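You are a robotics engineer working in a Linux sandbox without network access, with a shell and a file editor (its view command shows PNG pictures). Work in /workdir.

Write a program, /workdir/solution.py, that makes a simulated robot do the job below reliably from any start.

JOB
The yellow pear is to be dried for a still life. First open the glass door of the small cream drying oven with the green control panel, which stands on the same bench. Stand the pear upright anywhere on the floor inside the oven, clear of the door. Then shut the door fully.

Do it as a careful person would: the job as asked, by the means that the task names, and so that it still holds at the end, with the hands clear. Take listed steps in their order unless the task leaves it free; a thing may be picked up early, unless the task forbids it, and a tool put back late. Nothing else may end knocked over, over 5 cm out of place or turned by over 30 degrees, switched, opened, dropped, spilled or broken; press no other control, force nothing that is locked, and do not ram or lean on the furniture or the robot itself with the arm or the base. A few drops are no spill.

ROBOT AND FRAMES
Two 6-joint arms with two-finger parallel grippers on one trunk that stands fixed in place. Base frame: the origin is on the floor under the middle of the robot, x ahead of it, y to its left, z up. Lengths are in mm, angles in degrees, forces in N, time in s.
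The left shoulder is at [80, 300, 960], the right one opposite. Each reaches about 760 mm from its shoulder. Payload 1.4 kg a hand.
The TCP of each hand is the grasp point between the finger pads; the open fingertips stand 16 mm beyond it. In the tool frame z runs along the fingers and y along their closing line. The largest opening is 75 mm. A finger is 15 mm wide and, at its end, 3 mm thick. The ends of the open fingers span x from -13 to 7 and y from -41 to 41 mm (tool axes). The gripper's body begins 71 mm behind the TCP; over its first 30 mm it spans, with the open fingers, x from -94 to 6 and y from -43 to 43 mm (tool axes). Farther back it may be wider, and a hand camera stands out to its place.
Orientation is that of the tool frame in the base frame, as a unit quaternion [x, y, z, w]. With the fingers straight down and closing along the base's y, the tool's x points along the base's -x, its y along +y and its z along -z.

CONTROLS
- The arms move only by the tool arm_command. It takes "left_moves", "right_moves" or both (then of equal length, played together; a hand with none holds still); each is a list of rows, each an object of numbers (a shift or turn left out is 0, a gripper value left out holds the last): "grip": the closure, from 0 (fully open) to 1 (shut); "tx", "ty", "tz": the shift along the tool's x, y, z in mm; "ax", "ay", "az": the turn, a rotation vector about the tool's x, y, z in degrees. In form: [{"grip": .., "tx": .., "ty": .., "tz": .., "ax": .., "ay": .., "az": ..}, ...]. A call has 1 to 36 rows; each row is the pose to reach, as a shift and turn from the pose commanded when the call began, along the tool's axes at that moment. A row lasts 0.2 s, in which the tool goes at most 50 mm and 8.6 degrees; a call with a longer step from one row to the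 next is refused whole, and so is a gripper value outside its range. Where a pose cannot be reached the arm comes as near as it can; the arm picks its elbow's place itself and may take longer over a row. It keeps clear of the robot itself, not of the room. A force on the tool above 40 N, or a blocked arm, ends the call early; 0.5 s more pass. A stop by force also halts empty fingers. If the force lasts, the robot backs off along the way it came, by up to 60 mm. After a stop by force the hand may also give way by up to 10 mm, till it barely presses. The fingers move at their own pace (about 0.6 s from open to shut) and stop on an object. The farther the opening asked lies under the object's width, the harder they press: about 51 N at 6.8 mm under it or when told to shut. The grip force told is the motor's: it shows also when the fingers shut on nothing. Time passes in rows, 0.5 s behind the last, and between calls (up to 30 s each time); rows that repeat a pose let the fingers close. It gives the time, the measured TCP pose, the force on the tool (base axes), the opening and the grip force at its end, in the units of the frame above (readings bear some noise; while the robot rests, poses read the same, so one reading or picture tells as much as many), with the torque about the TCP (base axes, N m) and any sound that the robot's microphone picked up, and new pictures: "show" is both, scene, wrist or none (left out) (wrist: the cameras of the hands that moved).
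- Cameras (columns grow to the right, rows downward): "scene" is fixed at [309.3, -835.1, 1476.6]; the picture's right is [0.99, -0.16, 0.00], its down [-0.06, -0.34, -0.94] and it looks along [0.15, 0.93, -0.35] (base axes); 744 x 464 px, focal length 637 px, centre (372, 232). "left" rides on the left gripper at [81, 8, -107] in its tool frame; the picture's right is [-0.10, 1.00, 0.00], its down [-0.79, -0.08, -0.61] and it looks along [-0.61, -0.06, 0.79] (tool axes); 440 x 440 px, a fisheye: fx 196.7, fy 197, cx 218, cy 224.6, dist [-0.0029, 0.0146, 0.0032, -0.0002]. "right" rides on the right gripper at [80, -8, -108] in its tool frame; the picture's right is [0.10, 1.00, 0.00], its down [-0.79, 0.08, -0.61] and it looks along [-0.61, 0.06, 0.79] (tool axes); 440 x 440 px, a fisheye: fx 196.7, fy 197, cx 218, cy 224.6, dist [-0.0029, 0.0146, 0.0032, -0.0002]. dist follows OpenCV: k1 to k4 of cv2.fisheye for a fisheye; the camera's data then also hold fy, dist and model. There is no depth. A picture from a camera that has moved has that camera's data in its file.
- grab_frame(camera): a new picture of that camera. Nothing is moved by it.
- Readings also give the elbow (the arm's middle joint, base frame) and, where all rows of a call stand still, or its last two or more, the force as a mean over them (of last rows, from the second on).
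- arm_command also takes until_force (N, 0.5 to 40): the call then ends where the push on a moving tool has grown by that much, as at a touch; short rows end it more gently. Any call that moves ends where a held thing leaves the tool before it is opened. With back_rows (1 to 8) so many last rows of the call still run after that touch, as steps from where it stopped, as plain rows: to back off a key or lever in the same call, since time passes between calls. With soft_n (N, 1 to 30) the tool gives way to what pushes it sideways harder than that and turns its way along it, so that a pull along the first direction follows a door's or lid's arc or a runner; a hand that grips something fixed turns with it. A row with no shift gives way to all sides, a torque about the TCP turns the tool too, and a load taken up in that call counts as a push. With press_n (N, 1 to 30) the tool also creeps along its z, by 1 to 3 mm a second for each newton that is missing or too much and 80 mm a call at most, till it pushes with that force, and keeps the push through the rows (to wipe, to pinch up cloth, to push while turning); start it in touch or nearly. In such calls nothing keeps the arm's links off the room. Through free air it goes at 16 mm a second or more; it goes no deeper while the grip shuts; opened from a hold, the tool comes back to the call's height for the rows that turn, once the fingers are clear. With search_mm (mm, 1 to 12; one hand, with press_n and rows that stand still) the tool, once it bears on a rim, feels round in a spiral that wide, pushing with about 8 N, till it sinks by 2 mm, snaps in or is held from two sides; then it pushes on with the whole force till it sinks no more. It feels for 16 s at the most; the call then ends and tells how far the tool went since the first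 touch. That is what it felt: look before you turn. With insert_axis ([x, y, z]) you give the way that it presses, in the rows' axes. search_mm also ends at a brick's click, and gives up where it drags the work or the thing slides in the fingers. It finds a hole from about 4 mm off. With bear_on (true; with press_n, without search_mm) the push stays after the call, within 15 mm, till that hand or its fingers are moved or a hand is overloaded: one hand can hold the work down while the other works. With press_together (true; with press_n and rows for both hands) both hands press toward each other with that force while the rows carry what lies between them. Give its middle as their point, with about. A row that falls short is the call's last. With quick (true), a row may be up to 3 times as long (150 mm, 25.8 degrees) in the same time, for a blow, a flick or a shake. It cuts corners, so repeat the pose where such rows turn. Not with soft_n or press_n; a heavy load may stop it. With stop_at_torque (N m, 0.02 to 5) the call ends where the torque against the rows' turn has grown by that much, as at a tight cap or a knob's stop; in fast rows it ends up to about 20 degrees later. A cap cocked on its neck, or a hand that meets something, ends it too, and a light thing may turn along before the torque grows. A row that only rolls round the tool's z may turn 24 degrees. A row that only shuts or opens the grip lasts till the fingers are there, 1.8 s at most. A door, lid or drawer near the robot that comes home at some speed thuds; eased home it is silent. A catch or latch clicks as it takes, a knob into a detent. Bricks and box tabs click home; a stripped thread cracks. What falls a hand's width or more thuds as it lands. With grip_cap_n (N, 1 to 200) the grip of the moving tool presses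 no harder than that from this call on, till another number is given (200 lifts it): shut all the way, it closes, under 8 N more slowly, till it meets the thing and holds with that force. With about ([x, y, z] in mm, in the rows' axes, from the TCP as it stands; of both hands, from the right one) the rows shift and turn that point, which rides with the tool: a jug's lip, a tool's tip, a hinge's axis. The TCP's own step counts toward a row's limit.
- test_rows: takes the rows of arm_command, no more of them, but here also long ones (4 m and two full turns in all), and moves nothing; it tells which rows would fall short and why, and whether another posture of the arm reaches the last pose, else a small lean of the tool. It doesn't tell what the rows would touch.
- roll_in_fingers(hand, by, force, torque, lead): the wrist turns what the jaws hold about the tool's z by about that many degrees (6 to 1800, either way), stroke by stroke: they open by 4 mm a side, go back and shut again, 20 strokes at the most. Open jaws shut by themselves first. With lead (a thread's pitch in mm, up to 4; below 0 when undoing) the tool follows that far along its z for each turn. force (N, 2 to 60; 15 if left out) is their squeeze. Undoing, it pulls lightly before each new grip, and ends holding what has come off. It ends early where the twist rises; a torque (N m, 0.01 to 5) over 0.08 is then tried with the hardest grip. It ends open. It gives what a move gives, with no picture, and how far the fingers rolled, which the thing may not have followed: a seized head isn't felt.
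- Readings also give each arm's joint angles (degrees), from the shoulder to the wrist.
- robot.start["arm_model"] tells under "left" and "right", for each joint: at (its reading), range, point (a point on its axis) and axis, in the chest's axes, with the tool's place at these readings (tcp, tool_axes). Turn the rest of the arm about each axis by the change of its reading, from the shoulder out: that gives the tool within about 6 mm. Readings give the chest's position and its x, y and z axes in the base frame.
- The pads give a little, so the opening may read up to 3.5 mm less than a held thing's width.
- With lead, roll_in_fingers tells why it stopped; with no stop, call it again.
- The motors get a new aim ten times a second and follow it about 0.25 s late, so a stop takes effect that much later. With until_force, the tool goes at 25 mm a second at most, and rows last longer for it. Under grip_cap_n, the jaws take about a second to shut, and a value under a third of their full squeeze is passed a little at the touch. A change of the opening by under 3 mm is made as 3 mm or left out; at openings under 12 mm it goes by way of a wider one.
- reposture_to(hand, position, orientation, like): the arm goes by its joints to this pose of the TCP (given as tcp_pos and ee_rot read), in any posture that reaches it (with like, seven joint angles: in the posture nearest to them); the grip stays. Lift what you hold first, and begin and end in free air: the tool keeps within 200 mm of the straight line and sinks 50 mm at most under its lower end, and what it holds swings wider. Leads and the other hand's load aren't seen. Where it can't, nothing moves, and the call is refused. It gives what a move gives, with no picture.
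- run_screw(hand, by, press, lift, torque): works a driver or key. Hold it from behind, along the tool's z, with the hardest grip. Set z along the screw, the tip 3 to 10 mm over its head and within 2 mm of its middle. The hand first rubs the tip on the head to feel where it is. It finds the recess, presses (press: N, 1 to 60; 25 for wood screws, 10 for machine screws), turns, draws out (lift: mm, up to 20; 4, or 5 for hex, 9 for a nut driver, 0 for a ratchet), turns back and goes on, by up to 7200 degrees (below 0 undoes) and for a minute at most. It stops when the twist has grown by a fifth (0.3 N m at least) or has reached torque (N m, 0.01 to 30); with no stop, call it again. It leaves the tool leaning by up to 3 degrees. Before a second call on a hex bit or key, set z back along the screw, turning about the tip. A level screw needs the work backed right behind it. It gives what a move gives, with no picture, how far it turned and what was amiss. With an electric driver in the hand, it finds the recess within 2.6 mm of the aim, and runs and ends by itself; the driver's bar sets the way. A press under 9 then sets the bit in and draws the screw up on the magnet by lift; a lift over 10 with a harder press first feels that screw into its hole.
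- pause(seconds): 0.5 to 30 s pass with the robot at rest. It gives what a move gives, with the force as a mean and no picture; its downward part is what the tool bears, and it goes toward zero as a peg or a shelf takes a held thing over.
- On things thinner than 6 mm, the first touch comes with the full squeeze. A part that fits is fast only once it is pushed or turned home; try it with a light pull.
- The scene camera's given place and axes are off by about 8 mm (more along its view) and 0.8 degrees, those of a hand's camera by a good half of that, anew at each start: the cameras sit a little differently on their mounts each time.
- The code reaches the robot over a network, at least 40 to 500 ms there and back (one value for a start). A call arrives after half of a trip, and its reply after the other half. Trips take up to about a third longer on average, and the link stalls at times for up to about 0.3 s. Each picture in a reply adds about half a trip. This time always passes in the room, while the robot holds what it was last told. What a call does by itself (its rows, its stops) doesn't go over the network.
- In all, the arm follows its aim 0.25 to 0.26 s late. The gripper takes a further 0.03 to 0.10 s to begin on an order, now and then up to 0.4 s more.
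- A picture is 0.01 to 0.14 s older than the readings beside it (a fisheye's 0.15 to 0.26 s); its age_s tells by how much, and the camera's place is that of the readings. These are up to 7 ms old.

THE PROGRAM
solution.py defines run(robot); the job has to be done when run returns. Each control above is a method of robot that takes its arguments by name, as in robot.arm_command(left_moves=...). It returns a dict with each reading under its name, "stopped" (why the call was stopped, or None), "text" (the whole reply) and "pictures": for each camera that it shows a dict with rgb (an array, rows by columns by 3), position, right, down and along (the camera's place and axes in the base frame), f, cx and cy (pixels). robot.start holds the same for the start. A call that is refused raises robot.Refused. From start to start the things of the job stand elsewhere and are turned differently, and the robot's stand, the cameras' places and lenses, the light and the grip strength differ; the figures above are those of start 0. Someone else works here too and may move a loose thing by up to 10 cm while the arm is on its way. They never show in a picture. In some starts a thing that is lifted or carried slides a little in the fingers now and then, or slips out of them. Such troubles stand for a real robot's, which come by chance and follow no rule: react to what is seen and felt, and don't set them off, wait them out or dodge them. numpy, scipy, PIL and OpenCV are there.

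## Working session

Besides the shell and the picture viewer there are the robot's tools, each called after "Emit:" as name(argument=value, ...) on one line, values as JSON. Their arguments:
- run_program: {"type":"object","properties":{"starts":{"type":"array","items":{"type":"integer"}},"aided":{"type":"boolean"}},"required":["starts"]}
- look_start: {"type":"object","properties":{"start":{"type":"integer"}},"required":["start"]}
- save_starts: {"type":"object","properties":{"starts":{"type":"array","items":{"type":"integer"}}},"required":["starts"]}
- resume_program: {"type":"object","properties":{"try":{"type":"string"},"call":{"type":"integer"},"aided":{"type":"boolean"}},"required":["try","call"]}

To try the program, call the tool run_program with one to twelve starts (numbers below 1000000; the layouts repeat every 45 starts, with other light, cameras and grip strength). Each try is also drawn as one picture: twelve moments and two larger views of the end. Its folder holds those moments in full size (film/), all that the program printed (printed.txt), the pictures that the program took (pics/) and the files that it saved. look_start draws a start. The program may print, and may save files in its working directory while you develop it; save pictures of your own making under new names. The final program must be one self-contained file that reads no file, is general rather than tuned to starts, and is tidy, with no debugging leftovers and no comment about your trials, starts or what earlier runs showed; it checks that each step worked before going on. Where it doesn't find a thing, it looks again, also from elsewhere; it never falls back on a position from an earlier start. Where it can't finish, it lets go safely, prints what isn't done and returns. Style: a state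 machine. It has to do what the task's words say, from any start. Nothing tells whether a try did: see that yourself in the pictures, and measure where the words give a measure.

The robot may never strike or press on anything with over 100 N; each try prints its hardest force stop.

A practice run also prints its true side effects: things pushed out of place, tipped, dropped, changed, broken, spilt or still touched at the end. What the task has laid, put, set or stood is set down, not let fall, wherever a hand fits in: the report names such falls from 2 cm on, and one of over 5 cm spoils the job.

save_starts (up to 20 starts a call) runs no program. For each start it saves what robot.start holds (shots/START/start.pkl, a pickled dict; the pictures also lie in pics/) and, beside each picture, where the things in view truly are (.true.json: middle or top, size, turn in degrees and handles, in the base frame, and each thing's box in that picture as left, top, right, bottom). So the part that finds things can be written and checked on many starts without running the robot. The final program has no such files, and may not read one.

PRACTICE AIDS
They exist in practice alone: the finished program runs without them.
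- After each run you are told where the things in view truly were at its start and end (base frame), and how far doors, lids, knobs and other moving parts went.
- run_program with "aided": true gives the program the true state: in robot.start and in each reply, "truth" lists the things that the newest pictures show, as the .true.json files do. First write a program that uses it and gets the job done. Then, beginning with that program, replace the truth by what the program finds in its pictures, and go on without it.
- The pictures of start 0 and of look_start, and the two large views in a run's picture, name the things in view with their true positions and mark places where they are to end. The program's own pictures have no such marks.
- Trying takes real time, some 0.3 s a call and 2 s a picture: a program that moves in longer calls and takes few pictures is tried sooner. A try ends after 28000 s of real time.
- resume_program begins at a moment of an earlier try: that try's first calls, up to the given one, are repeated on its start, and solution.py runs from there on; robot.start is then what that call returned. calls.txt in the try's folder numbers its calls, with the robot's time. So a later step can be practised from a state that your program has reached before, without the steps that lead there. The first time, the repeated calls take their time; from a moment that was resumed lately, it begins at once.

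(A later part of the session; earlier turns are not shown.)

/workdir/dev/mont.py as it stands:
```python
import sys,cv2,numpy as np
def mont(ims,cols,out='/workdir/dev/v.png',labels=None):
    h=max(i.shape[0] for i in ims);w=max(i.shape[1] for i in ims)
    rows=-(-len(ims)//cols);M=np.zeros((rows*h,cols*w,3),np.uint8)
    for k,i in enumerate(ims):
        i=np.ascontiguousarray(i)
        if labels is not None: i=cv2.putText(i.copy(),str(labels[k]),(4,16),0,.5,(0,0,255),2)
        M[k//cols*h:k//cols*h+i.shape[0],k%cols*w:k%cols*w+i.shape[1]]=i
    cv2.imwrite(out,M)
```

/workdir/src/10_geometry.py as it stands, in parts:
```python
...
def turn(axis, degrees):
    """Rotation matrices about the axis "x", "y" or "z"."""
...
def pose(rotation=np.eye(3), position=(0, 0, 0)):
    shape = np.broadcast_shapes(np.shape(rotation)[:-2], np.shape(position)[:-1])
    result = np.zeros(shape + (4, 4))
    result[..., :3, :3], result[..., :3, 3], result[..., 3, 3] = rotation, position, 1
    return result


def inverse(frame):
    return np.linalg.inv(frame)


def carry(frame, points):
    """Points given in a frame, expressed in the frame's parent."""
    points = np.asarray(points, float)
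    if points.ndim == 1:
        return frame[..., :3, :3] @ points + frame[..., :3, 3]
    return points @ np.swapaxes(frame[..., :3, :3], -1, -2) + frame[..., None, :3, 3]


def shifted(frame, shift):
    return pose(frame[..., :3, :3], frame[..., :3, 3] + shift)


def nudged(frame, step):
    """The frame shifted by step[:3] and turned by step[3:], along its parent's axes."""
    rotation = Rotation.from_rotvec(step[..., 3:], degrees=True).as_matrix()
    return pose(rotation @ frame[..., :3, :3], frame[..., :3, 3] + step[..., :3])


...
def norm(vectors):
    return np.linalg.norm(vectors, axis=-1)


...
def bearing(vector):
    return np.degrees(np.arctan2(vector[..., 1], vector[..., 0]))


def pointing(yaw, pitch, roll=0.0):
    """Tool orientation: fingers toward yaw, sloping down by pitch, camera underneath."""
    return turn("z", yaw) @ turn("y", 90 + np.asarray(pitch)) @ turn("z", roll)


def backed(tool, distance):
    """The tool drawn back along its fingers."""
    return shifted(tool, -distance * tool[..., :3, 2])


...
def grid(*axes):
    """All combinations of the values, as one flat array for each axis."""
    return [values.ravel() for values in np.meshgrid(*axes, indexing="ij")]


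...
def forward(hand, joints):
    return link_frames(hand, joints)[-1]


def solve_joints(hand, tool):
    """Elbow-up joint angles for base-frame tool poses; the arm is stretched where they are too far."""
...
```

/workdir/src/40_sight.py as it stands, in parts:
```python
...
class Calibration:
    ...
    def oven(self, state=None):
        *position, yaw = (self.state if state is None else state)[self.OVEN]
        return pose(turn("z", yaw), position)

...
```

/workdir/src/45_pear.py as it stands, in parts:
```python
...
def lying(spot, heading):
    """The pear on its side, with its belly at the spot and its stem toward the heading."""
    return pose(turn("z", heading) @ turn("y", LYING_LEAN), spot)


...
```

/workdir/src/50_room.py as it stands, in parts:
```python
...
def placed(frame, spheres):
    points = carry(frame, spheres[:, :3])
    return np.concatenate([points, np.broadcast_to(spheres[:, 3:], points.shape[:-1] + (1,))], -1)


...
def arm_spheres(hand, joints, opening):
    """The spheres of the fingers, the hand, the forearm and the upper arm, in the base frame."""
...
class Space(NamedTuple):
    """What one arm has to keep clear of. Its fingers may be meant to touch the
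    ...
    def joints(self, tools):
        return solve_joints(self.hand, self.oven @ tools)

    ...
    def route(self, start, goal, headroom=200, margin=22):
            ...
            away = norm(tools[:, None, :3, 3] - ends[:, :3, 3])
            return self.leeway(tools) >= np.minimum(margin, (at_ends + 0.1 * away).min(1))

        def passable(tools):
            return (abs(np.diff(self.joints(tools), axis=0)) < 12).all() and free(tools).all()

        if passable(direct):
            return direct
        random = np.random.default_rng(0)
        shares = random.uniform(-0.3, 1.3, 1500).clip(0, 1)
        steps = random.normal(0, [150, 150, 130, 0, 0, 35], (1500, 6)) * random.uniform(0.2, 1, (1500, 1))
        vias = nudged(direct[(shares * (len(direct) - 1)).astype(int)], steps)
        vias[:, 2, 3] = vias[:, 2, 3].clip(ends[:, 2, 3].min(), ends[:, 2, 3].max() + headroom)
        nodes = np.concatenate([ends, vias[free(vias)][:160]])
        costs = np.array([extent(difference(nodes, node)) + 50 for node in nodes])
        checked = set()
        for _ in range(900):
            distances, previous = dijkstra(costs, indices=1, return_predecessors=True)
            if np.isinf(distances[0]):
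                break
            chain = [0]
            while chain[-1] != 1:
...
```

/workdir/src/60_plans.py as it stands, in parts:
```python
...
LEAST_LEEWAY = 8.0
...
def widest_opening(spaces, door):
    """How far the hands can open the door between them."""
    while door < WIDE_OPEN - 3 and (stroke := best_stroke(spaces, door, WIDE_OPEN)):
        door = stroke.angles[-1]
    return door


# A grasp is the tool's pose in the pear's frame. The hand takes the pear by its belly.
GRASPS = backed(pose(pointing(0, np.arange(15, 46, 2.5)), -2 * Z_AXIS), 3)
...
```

```bash
cd /workdir && cat src/20_picture.py src/30_models.py
```

```text
# ------------------------------------------------------------------ pictures

BRIGHT, WARM = range(2)


class Picture:
    """A camera's picture, its lens, and the colour measures in which edges are sought."""

    def __init__(self, data):
        self.fisheye = data.get("model") == "fisheye"
        self.focal = np.array([data["f"], data.get("fy", data["f"])])
        self.centre = np.array([data["cx"], data["cy"]])
        self.distortion = np.r_[1, data["dist"]][::-1] if self.fisheye else None
        axes = np.array([data["right"], data["down"], data["along"]]).T
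        self.given_pose = pose(Rotation.from_matrix(axes).as_matrix(), data["position"])
        self.rgb = cv2.GaussianBlur(data["rgb"].astype(np.float32), (0, 0), 0.7)
        red, green, blue = np.moveaxis(self.rgb, 2, 0)
        grey = self.rgb.mean(2)
        self.level = grey[grey > 20].mean()
        yellow = green - 0.5 * red - 0.65 * blue
        self.measures = np.array([grey / (0.3 * self.level), (red - blue) / (0.36 * grey + 4)])
        self.pear_coloured = (yellow > 0.17 * green + 3) & (blue < 0.45 * green) & (green < 1.15 * red)
        self.outside = np.zeros(grey.shape, bool)
        if self.fisheye:
            count, regions = cv2.connectedComponents((self.rgb.max(2) < 12).astype(np.uint8))
            corners = regions[[0, 0, -1, -1], [0, -1, 0, -1]]
            self.outside = grown(np.isin(regions, corners[corners > 0]), 3)

    def panel_coloured(self):
        """The pixels that are a dull green beside the picture's pale parts."""
        brightest = self.rgb.max(2)
        pale = (brightest > self.level) & (brightest < 245) & (self.rgb.min(2) > 0.65 * brightest)
        red, green, blue = np.moveaxis(cv2.blur(self.rgb, (3, 3)) / np.median(self.rgb[pale], 0), 2, 0)
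        return (green > 1.1 * red) & (green < 1.7 * red) & (abs(blue - green) < 0.16 * green) & (green < 0.9)

    def project(self, camera, points):
        local = (points - camera[:3, 3]) @ camera[:3, :3]
        if not self.fisheye:
            return local[..., :2] / np.maximum(local[..., 2:], 1) * self.focal + self.centre
        angle = np.arctan2(norm(local[..., :2]), local[..., 2])
        radius = angle * np.polyval(self.distortion, angle ** 2)
        return unit(local[..., :2]) * radius[..., None] * self.focal + self.centre

    def rays(self, camera, pixels):
        flat = (np.asarray(pixels, float) - self.centre) / self.focal
        radius = norm(flat)
        angle = radius if self.fisheye else np.arctan(radius)
        for _ in range(4 * self.fisheye):
            angle = radius / np.polyval(self.distortion, angle ** 2)
        local = np.concatenate([unit(flat) * np.sin(angle)[..., None], np.cos(angle)[..., None]], -1)
        return local @ camera[:3, :3].T

    def find_edges(self, pixels, normals, measures, reach, hidden):
        """Where each measure rises along the normal, near the pixel; and which were found."""
        steps = np.arange(-reach - 1, reach + 1.1, 0.5)
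        across = pixels[:, None] + normals[:, None] * steps[:, None]
        spots = across[:, :, None] + (normals[:, ::-1] * [1, -1])[:, None, None] * [[-1.5], [0], [1.5]]
        layer = np.broadcast_to(np.reshape(measures, (-1, 1, 1)), spots.shape[:3])
        values = map_coordinates(self.measures, [layer, spots[..., 1], spots[..., 0]],
                                 order=1, mode="nearest").mean(2)
        rise, steps = values[:, 4:] - values[:, :-4], steps[2:-2]
        rise[lookup(hidden, across[:, 2:-2], True)] = 0
        before, here, after = rise[:, :-2], rise[:, 1:-1], rise[:, 2:]
        peak = (here > before) & (here >= after) & (before > 0) & (after > 0)
        merit = peak * here / (1 + abs(here)) * np.exp(-0.5 * (steps[1:-1] / reach) ** 2)
        best = np.arange(len(pixels)), merit.argmax(1)
        curvature = np.minimum(before[best] - 2 * here[best] + after[best], -1e-6)
        found = merit[best] > 0.13
        offset = found * (steps[1:-1][best[1]] + 0.25 * (before[best] - after[best]) / curvature)
        return pixels + normals * offset[:, None], found

    def find_rim(self, pixels, inward, hidden):
        """Points near the pixels where the colour changes fastest from outside to inside."""
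        steps = np.arange(-5, 4.1, 0.5)
        across = pixels[:, None] + inward[:, None] * steps[:, None]
        colours = cv2.remap(self.rgb, across.astype(np.float32), None, cv2.INTER_LINEAR)
        contrast = colours[:, -4:].mean(1) - colours[:, :3].mean(1)
        rise = ((colours[:, 2:] - colours[:, :-2]) * unit(contrast)[:, None]).sum(-1)
        peak = rise.argmax(1)
        weights = (rise - 0.5 * rise.max(1, keepdims=True)).clip(0) * (abs(np.arange(17) - peak[:, None]) <= 3)
        offsets = (weights * steps[1:-1]).sum(1) / (weights.sum(1) + 1e-6)
        found = (rise.max(1) > 0.06 * self.level) & (peak > 0) & (peak < 16) & ~lookup(hidden, across[:, 6], True)
        return (pixels + inward * offsets[:, None])[found]

    def slopes(self, blur, hidden):
        """Blurred gradients of the measures, for matching from far off."""
        smooth = np.array([cv2.GaussianBlur(layer, (0, 0), blur) for layer in self.measures])
        gradient = np.stack(np.gradient(smooth, axis=(2, 1)), -1)
        return 2 * blur * gradient * ~hidden[..., None]


def grown(mask, pixels):
    disc = cv2.getStructuringElement(cv2.MORPH_ELLIPSE, (2 * pixels + 1,) * 2)
    return cv2.dilate(mask.astype(np.uint8), disc) > 0


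def lookup(mask, pixels, beyond):
    return map_coordinates(mask.view(np.uint8), [pixels[..., 1], pixels[..., 0]], order=0, cval=beyond) > 0


def blobs(mask, least):
    """The connected parts of a mask with at least so many pixels, largest first."""
    count, regions, stats, _ = cv2.connectedComponentsWithStats(mask.astype(np.uint8))
    areas = stats[:, cv2.CC_STAT_AREA]
    return [regions == k for k in sorted(range(1, count), key=lambda k: -areas[k]) if areas[k] >= least]


class Edges:
    """Points on a thing's edges, each with the edge's direction, the side toward
    which a colour measure rises, and that measure."""

    def __init__(self, lines):
        rows = [[*(np.multiply(a, 1 - t) + np.multiply(b, t)), *unit(np.subtract(b, a)), *rising, measure]
                for a, b, rising, measure, count in lines for t in (np.arange(count) + 1) / (count + 1)]
        self.points, self.along, self.rising, measures = np.split(np.array(rows, float), [3, 6, 9], 1)
        self.measures = measures[:, 0].astype(int)

    def seen(self, picture, camera):
        pixels = picture.project(camera, self.points)
        normals = unit(picture.project(camera, self.points + self.along) - pixels)[:, ::-1] * [1, -1]
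        side = ((picture.project(camera, self.points + self.rising) - pixels) * normals).sum(1)
        return pixels, normals * np.sign(side)[:, None]

    def agreement(self, picture, camera, slopes, shifts):
        """How well the edges lie on the picture's gradients, for each shift in pixels."""
        pixels, normals = self.seen(picture, camera)
        spots = (pixels + shifts[:, None]).round().astype(int).clip(0, np.array(slopes.shape[2:0:-1]) - 1)
        return np.tanh((slopes[self.measures, spots[..., 1], spots[..., 0]] * normals).sum(-1))

    def fit(self, picture, camera, spread, hidden, step):
        """Refines a step away from the expected camera pose, whose covariance is spread.
        Returns the step, the information that the picture gave on it, the number
        of edge points that agree and their share among those in sight."""
        prior = np.linalg.cholesky(np.linalg.inv(spread)).T
        for reach in (6, 4, 3, 2, 2):
            pixels, normals = self.seen(picture, nudged(camera, step))
            targets, found = picture.find_edges(pixels, normals, self.measures, reach, hidden)

            def misses(trial):
                return ((picture.project(nudged(camera, trial), self.points) - targets) * normals).sum(1)

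            for _ in range(3):
                miss = misses(step)
                slope = np.array([misses(step + 0.01 * e) - miss for e in np.eye(6)]).T / 0.01
                weight = found / (1 + (miss / (reach / 3)) ** 2)
                information = slope.T @ (slope * weight[:, None])
                step = step - np.linalg.solve(information + prior.T @ prior,
                                              slope.T @ (weight * miss) + prior.T @ prior @ step)
        agreeing = (found & (abs(misses(step)) < 1.2)).sum()
        return step, information, agreeing, agreeing / max((~lookup(hidden, pixels, True)).sum(), 1)


# -------------------------------------------------------- shapes of the things
# The oven's frame has its origin on the bench under the door's hinge; x points
# into the oven, y to the left and z up. All plans are made in this frame.

FRONT, OVEN_LEFT, PANEL_LEFT, OVEN_RIGHT, OVEN_HEIGHT = 16.0, 0.5, -317.5, -406.5, 286.0
CHAMBER_LEFT, CHAMBER_RIGHT, CHAMBER_BACK, FLOOR, CEILING = -13.0, -303.0, 270.0, 50.0, 270.5
DOOR_WIDTH, DOOR_THICKNESS, DOOR_BOTTOM, DOOR_TOP, DOOR_STOP = 316.0, 13.0, 53.0, 286.5, 115.0
WINDOW = (-28.5, -278.3, 80.4, 258.5)
HANDLE, HANDLE_RADIUS = np.array([-36.0, -296, 170]), 5.0
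PANEL_MIDDLE = np.array([FRONT, -363, 190])
BENCH_EDGE = -303.0

# The pear's frame has its origin in the belly and z toward the stem. The outline
# gives radius and height, from the middle of the foot to the top.
BELLY = 30.0
PEAR_OUTLINE = np.array([(0, 0), (15, 0), (26.8, 8.5), (32.7, 24), (32.2, 36), (26, 55),
                         (16.2, 74), (13, 86), (3.4, 96.5), (0, 96.5)]) - [0, BELLY]
PEAR_RADIUS, LYING_LEAN = 33.0, 113.0
PEAR_SIZE = 68.0  # the root of the area that it shows
PEAR_SPHERES = np.array([(0, 0, 1, 31), (0, 0, 28, 23), (0, 0, 52, 14), (0, 0, 73, 6)], float)
PEAR_RINGS = np.stack([np.insert(PEAR_OUTLINE, 1, 0, 1) @ turn("z", spin) for spin in range(0, 360, 20)], 1)
PEAR_SLICES = np.concatenate([PEAR_RINGS[:-1], PEAR_RINGS[1:]], 1)


def door_pose(angle):
    return pose(turn("z", -np.asarray(angle, float)))


def upright_lines(x, y, low, high, rising, measure, count):
    return [((x, y, low), (x, y, high), rising * Y_AXIS, measure, count)]


def level_lines(x, left, right, z, rising, measure, count):
    return [((x, left, z), (x, right, z), rising * Z_AXIS, measure, count)]


def patch_lines(left, right, low, high, brighter, count):
    return (upright_lines(FRONT, left, low, high, -brighter, BRIGHT, count)
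            + upright_lines(FRONT, right, low, high, brighter, BRIGHT, count)
            + level_lines(FRONT, left, right, low, brighter, BRIGHT, 7)
            + level_lines(FRONT, left, right, high, -brighter, BRIGHT, 7))


def oven_edges(eye, door_shut):
    """The edges of the oven's front that show from a place."""
    x, y, z = eye
    corner = FRONT + 3  # rounded edges show a little behind the front
    lines = (patch_lines(-333.5, -391.7, 208.6, 228.9, -1, 3)  # display
             + patch_lines(-330.2, -395, 67.8, 132.2, 1, 7)    # plate of the power knob
             + level_lines(FRONT, OVEN_LEFT, OVEN_RIGHT, 4.2, -1, WARM, 32)
             + upright_lines(corner, PANEL_LEFT, 0, FLOOR, 1, BRIGHT, 4))
    if z < OVEN_HEIGHT:
        lines += level_lines(corner, PANEL_LEFT, OVEN_RIGHT, OVEN_HEIGHT, 1, BRIGHT, 8)
    if y > OVEN_RIGHT:
        lines += upright_lines(corner, OVEN_RIGHT, 0, OVEN_HEIGHT, -1, BRIGHT, 20)
    else:
        lines += [((FRONT, OVEN_RIGHT, 6), (300, OVEN_RIGHT, 6), -Z_AXIS, WARM, 12)]
    if y < OVEN_LEFT:
        lines += upright_lines(corner, OVEN_LEFT, 0, FLOOR, 1, WARM, 4)
    if door_shut and y > -300:
        lines += upright_lines(5, -DOOR_WIDTH, DOOR_BOTTOM, DOOR_TOP, 1, BRIGHT, 16)
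    else:
        lines += upright_lines(corner, PANEL_LEFT, FLOOR, OVEN_HEIGHT, 1, BRIGHT, 16)
    if not door_shut:
        lines += (level_lines(corner, CHAMBER_LEFT, CHAMBER_RIGHT, CEILING, 1, BRIGHT, 12)
                  + upright_lines(corner, CHAMBER_RIGHT, FLOOR, CEILING, -1, BRIGHT, 10))
        if z < FLOOR:
            lines += level_lines(corner, CHAMBER_LEFT, CHAMBER_RIGHT, FLOOR + 1, -1, BRIGHT, 20)
    else:
        left, right, low, high = WINDOW
        lines += (level_lines(1.5, 0, -DOOR_WIDTH, DOOR_BOTTOM, 1, BRIGHT, 20)
                  + level_lines(0.5, left, right, high, 1, BRIGHT, 16)
                  + level_lines(9 * (z > low), left, right, low, -1, BRIGHT, 16)
                  + upright_lines(14 * (y < left), left, low, high, 1, BRIGHT, 12)
                  + upright_lines(2.5, right, low, high, -1, BRIGHT, 12))
    return Edges(lines)


def door_outline(eye):
    """Points on the door's and its handle's outline as seen from a place, and the
    directions of the edges there; all in the door's frame."""
    lines = []
    for (left, right, low, high), outward in (((0, -DOOR_WIDTH, DOOR_BOTTOM, DOOR_TOP), 1), (WINDOW, -1)):
        corners = np.array([(0, left, low), (0, right, low), (0, right, high), (0, left, high)], float)
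        for a, b, side in zip(corners, np.roll(corners, -1, 0), (-Z_AXIS, -Y_AXIS, Z_AXIS, Y_AXIS)):
            depth = DOOR_THICKNESS * ((eye[0] < 0) == (outward * side @ (eye - a) > 0)) * X_AXIS
            if outward == 1 or not 0 < eye[0] < DOOR_THICKNESS:
                lines.append((a + depth, b + depth, side, BRIGHT, 4 if a[1] == b[1] > -100 else 16))
    if eye[0] < 0:
        beside = unit(np.cross(eye - HANDLE, Z_AXIS))
        for middle in (HANDLE + HANDLE_RADIUS * beside, HANDLE - HANDLE_RADIUS * beside):
            lines.append((middle - 42 * Z_AXIS, middle + 42 * Z_AXIS, beside, BRIGHT, 10))
    return Edges(lines)


def finger_edges(hand):
    """The outline of the open fingers as their own camera sees it, in the tool frame."""
    outlines = [(-1, [(-3.2, 37.5, 15.8), (-20.1, 37.5, -1.5), (-35, 37.5, -25.2), (-48.7, 37.5, -45.7)]),
                (1, [(7, 40, 10.4), (7, 45.3, -18.7), (7, 52.8, -38), (7, 62.3, -53.9)]),
                (1, [(-0.5, -37.5, 14.7), (-17.6, -37.5, -1), (-29, -37.5, -19.8), (-38.3, -37.5, -35.6)]),
                (-1, [(7, -40.5, 10.3), (7, -45.3, -14.5), (7, -54.1, -35.4), (7, -60.2, -52), (7, -60.3, -65.6)])]
    flip = np.array([1, MIRROR[hand], 1])
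    return Edges([(a * flip, b * flip, rising * flip * Y_AXIS, BRIGHT, 5)
                  for rising, corners in outlines for a, b in zip(corners, corners[1:])])


def box_outline(low, high):
    """Points along the edges of a box."""
    shares = np.array(grid(*[np.linspace(0, 1, 9)] * 3)).T
    return low + shares[(shares % 1 == 0).sum(1) >= 2] * np.subtract(high, low)


def gripper_parts(opening):
    """Points whose hulls cover the fingers and the gripper's body, in the tool frame."""
    finger = np.array([(7, 0, 16), (7, 3.5, 16), (-6, 0, 16), (-20, 0, -2), (-55, 0, -55),
                       (7, 0, -60), (7, 25, -54), (7, 25, -68)]) + opening / 2 * Y_AXIS
    return [finger, finger * [1, -1, 1], box_outline((-94, -50, -101), (6, 50, -69)),
            box_outline((-74, -28, -230), (-14, 28, -100))]
```

```bash
cd /workdir && cat src/40_sight.py src/42_door.py src/45_pear.py; cat dev/build.py dev/wrap.py dev/n.sh
```

```text
# -------------------------------------------------- finding the oven and hands

def tool_reading(reply, hand):
    """The joint angles and the tool's base-frame pose, as the motors tell them."""
    rotation = Rotation.from_quat(reply[hand + "_ee_rot"]).as_matrix()
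    return np.delete(reply[hand + "_joint angles"], 2), pose(rotation, reply[hand + "_tcp_pos"])


class View(Picture):
    """A hand camera's picture with the readings that go with it."""

    def __init__(self, reply, hand):
        super().__init__(reply["pictures"][hand])
        self.hand, self.reading = hand, tool_reading(reply, hand)
        self.opening = reply[hand + "_gripper_width"]

    def covered(self, camera, parts):
        mask = np.zeros(self.outside.shape, np.uint8)
        for points in parts:
            cv2.fillConvexPoly(mask, cv2.convexHull(self.project(camera, points).round().astype(np.int32)), 1)
        return mask > 0


class Calibration:
    """A Kalman estimate of the oven's place and of each arm's joint offsets and
    camera mount, corrected by the edges of the oven and of the fingers."""

    OVEN = slice(0, 4)
    JOINTS = {"left": slice(4, 10), "right": slice(16, 22)}
    MOUNT = {"left": slice(10, 16), "right": slice(22, 28)}
    SLACK = np.diag([0.9, 0.9, 0.9, 0.2, 0.2, 0.2]) ** 2

    def __init__(self, start):
        arm = [0.7, 0.8, 0.7, 2.5, 2.0, 2.5] + [4.5, 3.5, 6.0, 0.5, 0.6, 0.5]
        self.state, self.covariance = np.zeros(28), np.diag([80, 80, 80, 10] + 2 * arm) ** 2
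        views = [View(start, hand) for hand in MIRROR]
        self.given_mount = {view.hand: inverse(view.reading[1]) @ view.given_pose for view in views}
        self.last_joints = {view.hand: view.reading[0] for view in views}

    def oven(self, state=None):
        *position, yaw = (self.state if state is None else state)[self.OVEN]
        return pose(turn("z", yaw), position)

    def offsets(self, hand):
        return self.state[self.JOINTS[hand]]

    def mount(self, hand, state=None):
        return nudged(self.given_mount[hand], (self.state if state is None else state)[self.MOUNT[hand]])

    def tool(self, hand, reading, state=None):
        """The tool's true pose in the oven's frame."""
        joints, as_read = reading
        offsets = (self.state if state is None else state)[self.JOINTS[hand]]
        return (inverse(self.oven(state)) @ forward(hand, joints + offsets)
                @ inverse(forward(hand, joints)) @ as_read)

    def camera(self, view, state=None):
        return self.tool(view.hand, view.reading, state) @ self.mount(view.hand, state)

    def own_hand(self, view):
        return grown(view.covered(self.mount(view.hand), gripper_parts(view.opening)), 3)

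    def correct(self, predict, picture, edges, hidden, guesses):
        """Fits the edges from each guess and takes the best fit into the estimate, if it is sound.
        Returns how many edge points agree with it, or 0."""
        def linearised(state):
            camera = predict(state)
            slope = np.array([difference(predict(state + 0.01 * e), camera) for e in np.eye(28)]).T / 0.01
            return camera, slope, slope @ self.covariance @ slope.T + self.SLACK

        camera, slope, spread = linearised(self.state)
        step, information, agreeing, share = max(
            (edges.fit(picture, camera, spread, hidden, guess) for guess in guesses), key=lambda fit: fit[2])
        if agreeing < 40 or share < 0.68 or step @ np.linalg.solve(spread, step) > 60:
            return 0
        seen, change = nudged(camera, step), np.zeros(28)
        for _ in range(4):
            camera, slope, spread = linearised(self.state + change)
            gain = self.covariance @ slope.T @ np.linalg.inv(spread)
            change = gain @ (difference(seen, camera) + slope @ change)
        remaining = np.linalg.inv(np.linalg.inv(spread) + information)
        self.state = self.state + change
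        self.covariance = self.covariance - gain @ (spread - remaining) @ gain.T
        return agreeing

    def see_fingers(self, view):
        edges, mount = finger_edges(view.hand), self.mount(view.hand)
        slopes = view.slopes(2, view.outside)
        shifts = np.array(grid(*[np.arange(-16, 17, 2)] * 2)).T
        guesses = []
        for depth in (-12, -4, 4, 12):
            step = np.r_[mount[:3, 2] * depth, 0, 0, 0]
            shift = shifts[edges.agreement(view, nudged(mount, step), slopes, shifts).mean(1).argmax()]
            guesses.append(step - np.r_[mount[:3, :2] @ shift * 0.6, 0, 0, 0])
        return self.correct(lambda state: self.mount(view.hand, state), view, edges, view.outside, guesses)

    def see_oven(self, view, door):
        """Corrects the estimate by a view of the oven with its door at about this angle."""
        travel = abs(view.reading[0] - self.last_joints[view.hand])
        self.last_joints[view.hand] = view.reading[0]
        drift = np.zeros(28)
        drift[self.JOINTS[view.hand]] = 0.05 + 0.004 * travel
        self.covariance = self.covariance + np.diag(drift ** 2)
        camera = self.camera(view)
        hidden = view.outside | self.own_hand(view) | grown(view.pear_coloured, 3)
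        if door > 0:
            leaf = box_outline((HANDLE[0], -DOOR_WIDTH, DOOR_BOTTOM), (DOOR_THICKNESS, 0, DOOR_TOP))
            hidden |= view.covered(camera, [carry(door_pose(door), leaf)])
        edges, slopes = oven_edges(camera[:3, 3], door == 0), view.slopes(2, hidden)
        steps = np.array(grid([0], [0], [0], np.arange(-6, 7, 3), *[np.linspace(-9, 9, 13)] * 2)).T
        merits = [edges.agreement(view, nudged(camera, step), slopes, np.zeros((1, 2))).mean() for step in steps]
        guesses = [np.zeros(6), *steps[np.argsort(merits)[-3:]]]
        return self.correct(lambda state: self.camera(view, state), view, edges, hidden, guesses)

    def find_oven(self, views):
        """Tries the oven's outline at every green patch, distance and turn; True if one fits."""
        shifts, trials = np.array(grid(*[np.arange(-16, 17, 2)] * 2)).T, []
        for view in views:
            camera = self.oven() @ self.camera(view)
            hidden = view.outside | self.own_hand(view)
            slopes = view.slopes(2, hidden)
            green = cv2.blur((view.panel_coloured() & ~hidden).astype(np.float32), (15, 41))
            for _ in range(6):
                _, most, _, middle = cv2.minMaxLoc(green)
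                if most < 0.2:
                    break
                cv2.ellipse(green, middle, (20, 50), 0, 0, 360, 0, -1)
                for distance, slant in zip(*grid(np.geomspace(300, 1100, 16), np.arange(-60, 61, 10))):
                    def place(pixel):
                        ray = view.rays(camera, pixel)
                        yaw = bearing(ray) + slant
                        return np.r_[camera[:3, 3] + distance * ray - turn("z", yaw) @ PANEL_MIDDLE, yaw]

                    eye = inverse(self.oven(place(middle))) @ camera
                    merit = oven_edges(eye[:3, 3], True).agreement(view, eye, slopes, shifts).mean(1)
                    trials.append((merit.max(), place(middle + shifts[merit.argmax()]), view))
        state, covariance = self.state, self.covariance

        def attempt(place, view):
            self.state, self.covariance = np.r_[place, state[len(place):]], covariance
            return self.see_oven(view, 0), self.state[self.OVEN], view

        fits = [attempt(place, view) for _, place, view in sorted(trials, key=lambda trial: -trial[0])[:8]]
        if fits and attempt(*max(fits, key=lambda fit: fit[0])[1:])[0] > 100:
            return True
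        self.state, self.covariance = state, covariance
        return False


# ---------------------------------------------------------- finding the door

DOOR_ANGLES = np.arange(0, DOOR_STOP + 1, 0.5)


def door_evidence(calibration, view):
    """For each door angle, how much of the door's outline lies on edges in the view,
    and how many points of that outline are in sight."""
    camera, hidden = calibration.camera(view), view.outside | calibration.own_hand(view)
    smooth = cv2.GaussianBlur(view.rgb, (0, 0), 0.8) / view.level
    gradient = np.stack(np.gradient(smooth, axis=(1, 0)), -1).reshape(*hidden.shape, 6)
    evidence = []
    for angle in DOOR_ANGLES:
        eye = inverse(door_pose(angle)) @ camera
        pixels, normals = door_outline(eye[:3, 3]).seen(view, eye)
        shown = ~lookup(hidden, pixels, True)
        slopes = np.array([map_coordinates(layer, pixels[shown].T[::-1], order=1)
                           for layer in np.moveaxis(gradient, 2, 0)]).T.reshape(-1, 3, 2)
        across = norm((slopes * normals[shown, None]).sum(-1))
        along = norm((slopes * normals[shown, None, ::-1] * [1, -1]).sum(-1))
        evidence.append((np.tanh((across - 2 * along).clip(0) / 0.06).sum(), shown.sum()))
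    return np.array(evidence).T


def see_door(calibration, views, expected, within):
    """The door's angle, sought so many degrees round the expected one; None if it doesn't show."""
    on_edges, in_sight = sum(door_evidence(calibration, view) for view in views)
    off = abs(DOOR_ANGLES - expected)
    merits = (on_edges / (in_sight + 15) + 0.08 * np.exp(-(off / 4) ** 2)) * (off <= within)
    return DOOR_ANGLES[merits.argmax()] if merits.max() > 0.5 else None


# ---------------------------------------------------------- finding the pear

def lean(pear):
    return np.degrees(np.arccos(pear[2, 2].clip(-1, 1)))


def lying(spot, heading):
    """The pear on its side, with its belly at the spot and its stem toward the heading."""
    return pose(turn("z", heading) @ turn("y", LYING_LEAN), spot)


def in_oven(point):
    return FRONT < point[0] < CHAMBER_BACK and CHAMBER_RIGHT < point[1] < CHAMBER_LEFT


def pear_gaps(eye, rays):
    """By how much each ray passes the pear, all in the pear's frame; negative where it cuts it."""
    lengths = ((15 * Z_AXIS - eye) * rays).sum(1)[:, None] + np.arange(-48, 49, 4.0)
    points = eye + rays[:, None] * lengths[..., None]
    flat = np.stack([norm(points[..., :2]), points[..., 2]], -1)
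    offsets, sides = flat[..., None, :] - PEAR_OUTLINE[:-1], np.diff(PEAR_OUTLINE, axis=0)
    shares = ((offsets * sides).sum(-1) / (sides ** 2).sum(-1)).clip(0, 1)
    distances = norm(offsets - sides * shares[..., None]).min(-1)
    inside = flat[..., 0] < np.interp(flat[..., 1], *PEAR_OUTLINE[1:-1, ::-1].T, left=-1, right=-1)
    return np.where(inside, -distances, distances).min(1)


def below_ledges(eye, rays):
    """Which rays pass under the front edge of the bench or of the oven's floor."""
    blocked = np.zeros(rays.shape[:-1], bool)
    for x, z in ((BENCH_EDGE, 0), (FRONT, FLOOR)):
        if eye[0] < x and eye[2] < z + 3 and (z == 0 or eye[0] > -220):
            blocked |= (z + 3 - eye[2]) * rays[..., 0] > (x - eye[0]) * rays[..., 2]
    return blocked


class YellowPatch:
    """A pear-coloured part of a view, to which poses of the pear are fitted."""

    def __init__(self, view, camera, blob, hidden):
        self.view, self.camera, self.hidden = view, camera, hidden
        self.blob, self.eye = ~grown(~grown(blob, 6), 6), camera[:3, 3]
        self.middle = view.rays(camera, np.argwhere(blob).mean(0)[::-1])

    def rim(self, mask):
        """Rays through the colour edges along a mask's outline, and their share of it."""
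        contours = cv2.findContours(mask.view(np.uint8), cv2.RETR_EXTERNAL, cv2.CHAIN_APPROX_NONE)[0]
        contour = max(contours, key=len)[:, 0].astype(float)
        inward = unit(np.roll(contour, -3, 0) - np.roll(contour, 3, 0))[:, ::-1] * [1, -1]
        some = slice(None, None, 1 + len(contour) // 70)
        return self.view.rays(self.camera, self.view.find_rim(contour[some], inward[some], self.hidden))

    def fit(self, guess, slack, resting=True):
        """The pose near the guess that fits best, and its merit from 0 to 1.
        A resting pear's underside merges with its shadow and is left out."""
        distance = norm(guess[:3, 3] - self.eye)
        noise = 0.5 + 0.4 * distance / self.view.focal[0]
        step, shape = np.zeros(6), self.blob
        for _ in range(3):
            rays = self.rim(shape)
            if resting:
                rays = rays[(self.middle[2] - rays[:, 2]) * distance < 22]
            if in_oven(guess[:3, 3]) or guess[0, 3] > BENCH_EDGE and self.eye[2] < 3:
                rays = rays[~below_ledges(self.eye, rays)]

            def misses(trial):
                pear = nudged(guess, trial)
                gaps = pear_gaps(carry(inverse(pear), self.eye), rays @ pear[:3, :3]) / noise
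                return np.r_[np.sign(gaps) * np.sqrt(np.log1p(gaps ** 2)), trial / slack]

            result = least_squares(misses, step, method="lm", x_scale=np.minimum(slack, 5), ftol=0.01, max_nfev=60)
            step, pear = result.x, nudged(guess, result.x)
            shape = self.view.covered(self.camera, carry(pear, PEAR_SLICES))
            if len(rays) < 12 or shape.sum() < 50:
                return pear, 0
        shown = shape & ~self.hidden
        filled = min((shown & self.blob).sum() / (0.8 * shown.sum() + 1), 1)
        contained = (shape & self.blob).sum() / self.blob.sum()
        return pear, filled * contained * np.exp(-0.5 * result.cost / len(rays))

    def resting_fits(self):
        """The fits of a pear that stands or lies on the bench or on the oven's floor."""
        distance = PEAR_SIZE * self.view.focal[0] / np.sqrt(self.blob.sum())
        for level in (0, FLOOR):
            steep = self.middle[2] < -0.2
            reach = (level + BELLY + 8 - self.eye[2]) / self.middle[2] if steep else distance
            spot = self.eye + reach * self.middle
            on_level = in_oven(spot + 40 * X_AXIS) if level else BENCH_EDGE - 40 < spot[0] < FRONT + 40
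            if not (on_level and 0.55 < reach / distance < 1.5 and abs(spot[2] - level - BELLY) < 45):
                continue
            spot[2] = level + BELLY
            pear, merit = self.fit(pose(position=spot), np.array([60, 60, 3, 1.5, 1.5, 1.5]))
            yield pose(position=pear[:3, 3]), merit * (in_oven(pear[:3, 3]) == (level > 0))
            for heading in range(0, 360, 45) if merit < 0.7 else ():
                guess = lying(spot - 10 * turn("z", heading)[:, 0], heading)
                pear, merit = self.fit(guess, np.array([60, 60, 3, 1.5, 1.5, 40]))
                yield lying(pear[:3, 3], bearing(pear[:3, 2])), merit * (in_oven(pear[:3, 3]) == (level > 0))


def yellow_patches(calibration, view):
    camera, hidden = calibration.camera(view), view.outside | calibration.own_hand(view)
    mask = cv2.morphologyEx(view.pear_coloured.view(np.uint8), cv2.MORPH_OPEN, np.ones((3, 3)))
    hidden &= ~grown(mask, 5)
    return [YellowPatch(view, camera, blob, hidden) for blob in blobs(mask, 100)[:4]]


def see_resting_pear(calibration, view):
    """The pose of the pear where it rests, or None if the view doesn't show it."""
    fits = [fit for patch in yellow_patches(calibration, view) for fit in patch.resting_fits()]
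    pear, merit = max(fits, key=lambda fit: fit[1], default=(None, 0))
    return pear if merit > 0.4 else None


def see_held_pear(calibration, view, expected):
    """The pose of the pear between the fingers, or None if it isn't there."""
    fits = [patch.fit(expected, np.array([6, 6, 6, 4, 4, 4]), resting=False) for patch in yellow_patches(calibration, view)[:2]]
    pear, merit = max(fits, key=lambda fit: fit[1], default=(None, 0))
    return pear if merit > 0.3 else None
import sys,glob,re
mode=sys.argv[1] if len(sys.argv)>1 else 'dev'
src=''.join(open(f).read() for f in sorted(glob.glob('/workdir/src/*.py')))
if mode=='final':
    src=re.sub(r'(?m)^ *note\(.*\n','',src)
else:
    for extra in sys.argv[2:]: src+='\n\n'+open(extra).read()
    src+=open('/workdir/dev/wrap.py').read()
compile(src,'solution.py','exec')
open('/workdir/solution.py','w').write(src)
print(len(src.splitlines()),'lines')


# ---- dev logging wrapper
import pickle as _pk, time as _tm, traceback as _tb, sys as _sys
np.set_printoptions(precision=1, suppress=True, linewidth=200)
LOG = []
NOTES = []
TRUE = []
def note(*a):
    NOTES.append(f'[{len(LOG)}] ' + ' '.join(str(x) for x in a) + (' TRUE ' + ' '.join(map(str, TRUE)) if TRUE and a[0] in ('sight', 'held') else ''))
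class _Proxy:
    def __init__(s, robot):
        s._r = robot; s.start = robot.start; s.Refused = robot.Refused
    def __getattr__(s, name):
        f = getattr(s._r, name)
        def call(**kw):
            r = f(**kw)
            fr = _sys._getframe(1); names = []; job = JOBS[-1] if JOBS else None
            while fr is not None and fr.f_code.co_name not in ('run', '_run'):
                names.append(fr.f_code.co_name)
                fr = fr.f_back
            e = dict(name=name, kw=kw, r=dict(r), stack=names[::-1])
            if job is not None:
                e.update(state=job.calibration.state.copy(), cov=job.calibration.covariance.copy(), door=job.door, pear=job.pear,
                         aimed={h: a.aimed_joints.copy() for h, a in job.arms.items()}, lead={h: a.rub + a.trim for h, a in job.arms.items()})
            LOG.append(e)
            for l in r['text'].split('\n'):
                if l.strip() and not l.startswith(('left_', 'right_', 'clock', 'chest', 'stops so')) and not any(w in l for w in ('allow a turn', 'picture', 'truth')): note('!!', names[::-1][:2], l[:150])
            t = r.get('truth') or []
            t = {x['name']: x for x in (t['things'] if isinstance(t, dict) else t)}
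            if r.get('pictures') and 'pear' in t:
                d = next(x for x in (s.start['truth']['things'] if isinstance(s.start['truth'], dict) else s.start['truth']) if x['name'] == 'drying cabinet door')
                ax = np.array(d['pivot']); yaw = bearing(np.array(d['handles'][0]) - ax) - bearing(HANDLE)
                TRUE[:] = [(np.array(t['pear']['centre']) - ax) @ turn('z', yaw) - [0, 0, 18.5], t['pear']['tilt'], t.get('drying cabinet door', {}).get('now')]
            return r
        return call
JOBS = []
_init = Job.__init__
def _init2(self, robot):
    _init(self, robot); JOBS.append(self)
Job.__init__ = _init2
_run = run
def run(robot):
    t = _tm.process_time()
    try:
        _run(_Proxy(robot))
    except Exception:
        print(_tb.format_exc()[-900:])
    finally:
        note('cpu', round(_tm.process_time() - t))
        _pk.dump(dict(start=dict(robot.start), log=LOG), open('log.pkl', 'wb'))
        open('notes.txt', 'w').write('\n'.join(NOTES) + '\n')
def _correction(job, view):
    import copy
    c = copy.deepcopy(job.calibration); a = c.camera(view); ok = c.see_oven(view, job.door)
    return difference(c.camera(view), a) if ok else None
#!/bin/bash
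# brief notes of a run
f=$(ls -d /workdir/runs/*$1 | tail -1)/notes.txt
grep -vE "${2:-observe|STATE (decide|survey|let_go)}" $f | sed 's/  */ /g; s/\[ /[/g' | cut -c1-${3:-170}
```

```bash
cd /workdir && cat dev/lib.py | head -70; cat dev/stands.py | head -40; ls runs | tail -12; python - <<'E'
import pickle,glob
L=pickle.load(open(glob.glob('/workdir/runs/*016_start17')[0]+'/log.pkl','rb'))['log']
for i in range(50,62):
    e=L[i]; r=e['r']
    print(i,e['stack'][:2],r['clock'],r['stopped'],[ (r[h+'_gripper_width'],r[h+'_gripper_force'],r[h+'_tcp_pos'][2]) for h in ('left','right')])
L=pickle.load(open(glob.glob('/workdir/runs/*016_start5')[0]+'/log.pkl','rb'))['log']
for i,e in enumerate(L):
    if 'click' in e['r']['text']: print(i,e['stack'],[ (k,v) for k,v in e['r'].items() if k not in ('text','pictures','truth') and not k.startswith(('left','right','chest'))], [l for l in e['r']['text'].split('\n') if 'click' in l])
E
```

```text
import glob,pickle,sys,time
for f in sorted(glob.glob('/workdir/src/[1-8]*.py')): exec(compile(open(f).read(),f,'exec'))
np.set_printoptions(precision=1,suppress=True,linewidth=170)
sys.path.insert(0,'/workdir/dev')
from mont import mont
def show(pic,camera,pts,z=1,col=(0,255,0),im=None,flip=True):
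    if im is None: im=cv2.resize(pic.rgb[...,::-1].clip(0,255).astype(np.uint8),None,fx=z,fy=z,interpolation=cv2.INTER_CUBIC)
    elif flip: im=im[::-1,::-1].copy()
    for u in pic.project(camera,np.asarray(pts,float)): cv2.circle(im,tuple(((u+.5)*z-.5).round().astype(int).clip(-9999,9999).tolist()),1 if z>1 else 0,col,-1)
    return im[::-1,::-1].copy() if flip else im
def note(*a): print(*a)
class Run:
    def __init__(s,name):
        s.dir=sorted(glob.glob(f'/workdir/runs/*{name}'))[-1];d=pickle.load(open(s.dir+'/log.pkl','rb'));s.start,s.log=d['start'],d['log']
    def cal(s,i):
        c=Calibration(s.start);e=next(e for e in s.log[i:i+2]+s.log[i-1::-1] if 'state' in e);c.state=e['state'].copy();c.covariance=e['cov'].copy()
        c.last_joints={h:tool_reading(s.log[i-1]['r'],h)[0] for h in MIRROR};return c
    def view(s,i):
        r=s.log[i-1]['r'];return View(r,next(h for h in r['pictures'] if h!='scene'))
    def pics(s): return [i+1 for i,e in enumerate(s.log) if set(e['r'].get('pictures',{}))-{'scene'}]
    def truth(s,i,name):
        t=s.log[i-1]['r'].get('truth') or []
        if isinstance(t,dict): t=t['things']
        return next((x for x in t if x['name']==name),None)
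def crop(im,c,h):
    x,y=np.clip(np.round(c).astype(int),h,im.shape[0]-h);return im[y-h:y+h,x-h:x+h]
import sys;sys.path.insert(0,'/workdir/dev')
from lib import *
for name,(x,y,yaw) in {'std':(684,278,0),'std+':(706,264,-1),'std-':(672,287,1.4),'16':(684,228,0),'16+':(706,214,-1),'1':(684,-122,0),'20':(684,478,0),'18':(634,628,0),'21':(751,-358,-45)}.items():
    O=pose(turn('z',yaw),(x,y,879));t=time.time();sp=[]
    for h in MIRROR:
        o=OTHER[h];tg=carry(O,(-100,-250,0));T=pose(turn('z',np.clip(bearing(tg-ARM_FOOT[o]),-45,45)),ARM_FOOT[o])@pose(pointing(0,30),(230,0,160))
        sp.append(Space(h,O,np.concatenate(arm_spheres(o,solve_joints(o,T),75)),75,0))
    w=widest_opening(sp,0);s=f'{name} widest {w:.0f}:'
    for a in (w-12,w-8,w-4,w):
        pl=[oven_site().placings(q._replace(door=a)) for q in sp];k=int(pl[1][1].max()>pl[0][1].max());T,m=pl[k];b=m.argmax()
        s+=f' | {a:.0f} {"LR"[k]} m{m[b]:.0f} n{(m>=0).sum()} sl{15+2.5*b} {T[b,:2,3].round()} el{sp[k].joints(T[b])[2]:.0f}'
    print(s,f'{time.time()-t:.1f}s')
015_start16
016_start1
016_start17
016_start18
016_start2
016_start20
016_start21
016_start3
016_start5
017_start1
018_start1
019_start1
50 ['carry_pear', 'go_straight'] 154.1 stopped in row 14 (left hand): the held thing left the tool; the commanded pose is now the measured one [(27.9, 0.1, 966.3), (75.0, 0.1, 1129.0)]
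51 ['carry_pear', 'go_straight'] 155.1 None [(0.0, 0.1, 966.0), (75.0, 0.0, 1129.0)]
52 ['let_go', 'follow'] 156.7 None [(0.0, 0.1, 963.8), (75.0, 0.0, 1129.0)]
53 ['let_go', 'set_fingers'] 158.7 None [(74.6, 0.1, 964.4), (75.0, 0.2, 1129.0)]
54 ['let_go', 'go_straight'] 162.6 None [(74.6, 0.0, 983.0), (75.0, 0.1, 1129.1)]
55 ['survey', 'withdraw'] 168.0 None [(74.6, 0.0, 1117.1), (75.0, 0.1, 1129.1)]
56 ['survey', 'withdraw'] 169.0 None [(74.6, 0.2, 1116.6), (75.0, 0.0, 1129.1)]
57 ['survey', 'observe'] 170.2 None [(74.6, 0.0, 1116.6), (75.0, 0.1, 1129.1)]
58 ['survey', 'observe'] 172.0 None [(74.6, 0.1, 1116.6), (75.0, 0.1, 1129.1)]
59 ['take_pear', 'set_fingers'] 176.3 None [(74.6, 0.0, 1116.7), (75.0, 0.0, 1129.1)]
60 ['take_pear', 'travel'] 181.1 None [(74.6, 0.1, 941.5), (75.0, 0.1, 1129.1)]
61 ['take_pear', 'observe'] 182.3 None [(74.6, 0.1, 943.2), (75.0, 0.0, 1129.1)]
97 ['swing_door', 'go', 'follow', 'send'] [('stopped', None), ('clock', 278.2), ('heard', 'click')] ['heard: click']
```

```bash
cd /workdir && cp -r src src_bak_$(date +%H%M) && python - <<'E'
s=open('src/60_plans.py').read()
head=s[:s.index("# A grasp is the tool's pose")]
tail='''def grasps_at(pitches):
    """The tool's poses in the pear's frame, with the fingers round its belly."""
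    return backed(pose(pointing(0, pitches), -2 * Z_AXIS), 3)


LEVEL_GRASPS = grasps_at(np.arange(15, 46, 2.5))
ALL_GRASPS = grasps_at(np.arange(-255, 46, 7.5))  # all round, but for the stem
SPINS = pose(turn("z", np.arange(0, 360, 10)))
STAND_OFF = 60.0


def best_of(tools, merits, axis):
    best = np.expand_dims(merits.argmax(axis), (axis, -2, -1))
    return np.take_along_axis(tools, best, axis).squeeze(axis), merits.max(axis)


def holds(space, pears, grasps):
    """For each pose of the pear and each grasp: the tool's pose round the pear's axis that
    suits the arm best, and its merit, which is under 0 where the open hand doesn't fit."""
    space = space._replace(opening=FULL_OPENING, pear=None, held=None)
    tools = pears[:, None, None] @ SPINS @ grasps[:, None]
    flat = tools.reshape(-1, 4, 4)
    leeway = space.leeway(flat)
    fits = leeway >= LEAST_LEEWAY
    leeway[fits] = np.minimum(leeway[fits], space.leeway(backed(flat[fits], STAND_OFF)))
    swivel = space.joints(flat)[:, 4] - 90
    merits = np.where(leeway >= LEAST_LEEWAY, 10 + np.minimum(leeway, 22) - (swivel / 25) ** 2, -1)
    return best_of(tools, merits.reshape(tools.shape[:3]), 2)


class Transfer(NamedTuple):
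    """Which hand takes the pear, in what pose, and to which site."""

    hand: str
    pick: np.ndarray
    site: "Site"


class Site(NamedTuple):
    """Poses in which the pear may be set down, each with a penalty."""

    pears: np.ndarray
    penalties: np.ndarray

    def placings(self, space, grasps):
        """For each grasp, the best tool pose for setting the pear down here, and its merit."""
        tools, merits = holds(space, self.pears, grasps)
        return best_of(tools, np.where(merits < 0, -1, 100 + merits - self.penalties[:, None]), 0)

    def picks(self, space, pears, grasps):
        """For each pose of the pear, the best tool pose for taking it here, and its merit."""
        onward = self.placings(space, grasps)[1]
        usable = onward >= min(onward.max(), 0)
        tools, merits = holds(space, pears, grasps[usable])
        return best_of(tools, np.where(np.minimum(merits, onward[usable]) < 0, -1, merits + onward[usable]), 1)

    def transfer(self, spaces, pear, grasps):
        """The best way to bring the pear here in one go, or None."""
        picks = {space.hand: self.picks(space, pear[None], grasps) for space in spaces}
        hand = max(picks, key=lambda hand: picks[hand][1][0])
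        tools, merits = picks[hand]
        return Transfer(hand, tools[0], self) if merits[0] >= 0 else None

    def way_station(self, spaces, site, grasps):
        """The part of another site from which the pear can be brought here in one go, or None.
        Poses are favoured whose neighbours do as well."""
        merits = np.max([self.picks(space, site.pears, grasps)[1] for space in spaces], 0)
        usable = merits >= 0
        if not usable.any():
            return None
        marks = carry(site.pears, [(0, 0, 0), (0, 0, 60)]).reshape(-1, 6)
        near = norm(marks[:, None] - marks) < 22
        doubtful = near @ ~usable / near.sum(1)
        return Site(site.pears[usable], (site.penalties + merits.max() - merits + 8 * doubtful)[usable].clip(0, 60))


def clear_of_door(pears):
    """Whether the pear lies outside the circle that the door sweeps."""
    spheres = placed(pears, PEAR_SPHERES)
    return (norm(spheres[..., :2]) - spheres[..., 3]).min(-1) > DOOR_WIDTH + 21


def oven_site():
    x, y = grid([58, 65, 72, 80, 90], np.arange(-225, -104, 20))
    return Site(pose(position=np.c_[x, y, np.full(len(x), FLOOR + BELLY)]), 0.006 * (95 - x) ** 2 + 0.03 * abs(y + 158))


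def bench_site(inset, headings=None):
    """Spots on the bench beside the door's sweep, so far in from its edge. The pear
    stands there, or it lies with its stem toward one of the headings."""
    x, y, heading = grid(BENCH_EDGE + np.array(inset), np.arange(-445, -294, 30), [0] if headings is None else headings)
    spots = np.c_[x, y, np.full(len(x), BELLY)]
    pears = pose(position=spots) if headings is None else lying(spots, heading)
    clear = clear_of_door(shifted(pears, 20 * Y_AXIS))
    return Site(pears[clear], 0.1 * (BENCH_EDGE + 90 - x[clear]).clip(0) + 0.01 * abs(y[clear] + 340))


OVEN_SITE = oven_site()
STANDING_SITE = bench_site([58, 72, 86, 105, 130])
LYING_SITE = bench_site([100, 140], np.arange(0, 360, 15))
REFUGE = Site(np.concatenate([STANDING_SITE.pears, LYING_SITE.pears]),
              np.r_[STANDING_SITE.penalties, LYING_SITE.penalties + 30])


def opening_needed(spaces, door):
    """The door's angle at which the pear is best put in; None if no arm reaches into the oven."""
    widest = widest_opening(spaces, door)
    angles = [door] + [angle for angle in widest - np.arange(12, -1, -4) if angle > door]
    merits = np.array([max(OVEN_SITE.placings(space._replace(door=angle), LEVEL_GRASPS)[1].max() for space in spaces)
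                       for angle in angles])
    good = merits >= np.maximum(merits.max() - np.where(np.arange(len(angles)) == 0, 3, 0.1), 0)
    return angles[good.argmax()] if good.any() else None


def bench_transfer(spaces, door_open, pear):
    """For a pear that can't go straight into the oven, a move on the bench that brings it nearer to that:
    standing it where a hand can take it in, or else laying it so that it can be stood there. Or None."""
    standing = OVEN_SITE.way_station([space._replace(door=door_open) for space in spaces], STANDING_SITE, LEVEL_GRASPS)
    if standing is None:
        return None
    transfer = standing.transfer(spaces, pear, LEVEL_GRASPS) or standing.transfer(spaces, pear, ALL_GRASPS)
    if transfer is None and (turning := standing.way_station(spaces, LYING_SITE, ALL_GRASPS)):
        return turning.transfer(spaces, pear, ALL_GRASPS)
    return transfer
'''
open('src/60_plans.py','w').write(head+tail)

s=open('src/50_room.py').read()
s=s.replace('''        random = np.random.default_rng(0)
        shares = random.uniform(-0.3, 1.3, 1500).clip(0, 1)
        steps = random.normal(0, [150, 150, 130, 0, 0, 35], (1500, 6)) * random.uniform(0.2, 1, (1500, 1))
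        vias = nudged(direct[(shares * (len(direct) - 1)).astype(int)], steps)
''','''        random = np.random.default_rng(0)
        by_joints = inverse(self.oven) @ forward(self.hand, np.linspace(*self.joints(ends), len(direct)))
        along = (random.uniform(-0.3, 1.3, 1500).clip(0, 1) * (len(direct) - 1)).astype(int)
        steps = random.normal(0, [150, 150, 130, 0, 0, 35], (1500, 6)) * random.uniform(0.1, 1, (1500, 1))
        vias = nudged(np.array([direct, by_joints])[np.arange(1500) % 2, along], steps)
''')
open('src/50_room.py','w').write(s)
E
cat > dev/stands.py <<'E'
import sys;sys.path.insert(0,'/workdir/dev')
from lib import *
STANDS={'std':(684,278,0),'std+':(706,264,-1),'std-':(672,287,1.4),'16':(684,228,0),'16+':(706,214,-1),'1':(684,-122,0),'20':(684,478,0),'18':(634,628,0),'21':(751,-358,-45)}
def spaces(name,door=0,pear=None):
    x,y,yaw=STANDS[name];O=pose(turn('z',yaw),(x,y,879));sp=[]
    for h in MIRROR:
        o=OTHER[h];sp.append(Space(h,O,np.concatenate(arm_spheres(o,solve_joints(o,look(O,o)),75)),75,door,pear))
    return sp
def look(O,o):
    tg=carry(O,(-100,-250,0));return pose(turn('z',np.clip(bearing(tg-ARM_FOOT[o]),-45,45)),ARM_FOOT[o])@pose(pointing(0,30),(230,0,160))
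if __name__=='__main__':
  for name in STANDS:
    t=time.time();sp=spaces(name);w=opening_needed(sp,0);t1=time.time()-t
    st=OVEN_SITE.way_station(spaces(name,w),STANDING_SITE,LEVEL_GRASPS);t2=time.time()-t
    tu=st and st.way_station(spaces(name,w),LYING_SITE,ALL_GRASPS);t3=time.time()-t
    print(name,w and round(w),st and len(st.pears),len(STANDING_SITE.pears),tu and len(tu.pears),len(LYING_SITE.pears),f'{t1:.1f} {t2:.1f} {t3:.1f}')
E
python dev/stands.py
```

```text
std 104 20 24 58 175 3.0 4.3 6.8
std+ 104 20 24 61 175 2.6 3.7 6.4
std- 104 20 24 57 175 3.2 4.6 7.0
16 108 18 24 56 175 2.8 3.9 6.0
16+ 108 16 24 59 175 2.7 3.7 5.8
1 96 20 24 55 175 3.8 4.4 6.1
20 81 20 24 55 175 3.0 4.2 6.8
18 70 20 24 62 175 3.0 4.2 6.1
21 87 20 24 63 175 3.3 4.0 5.4
```

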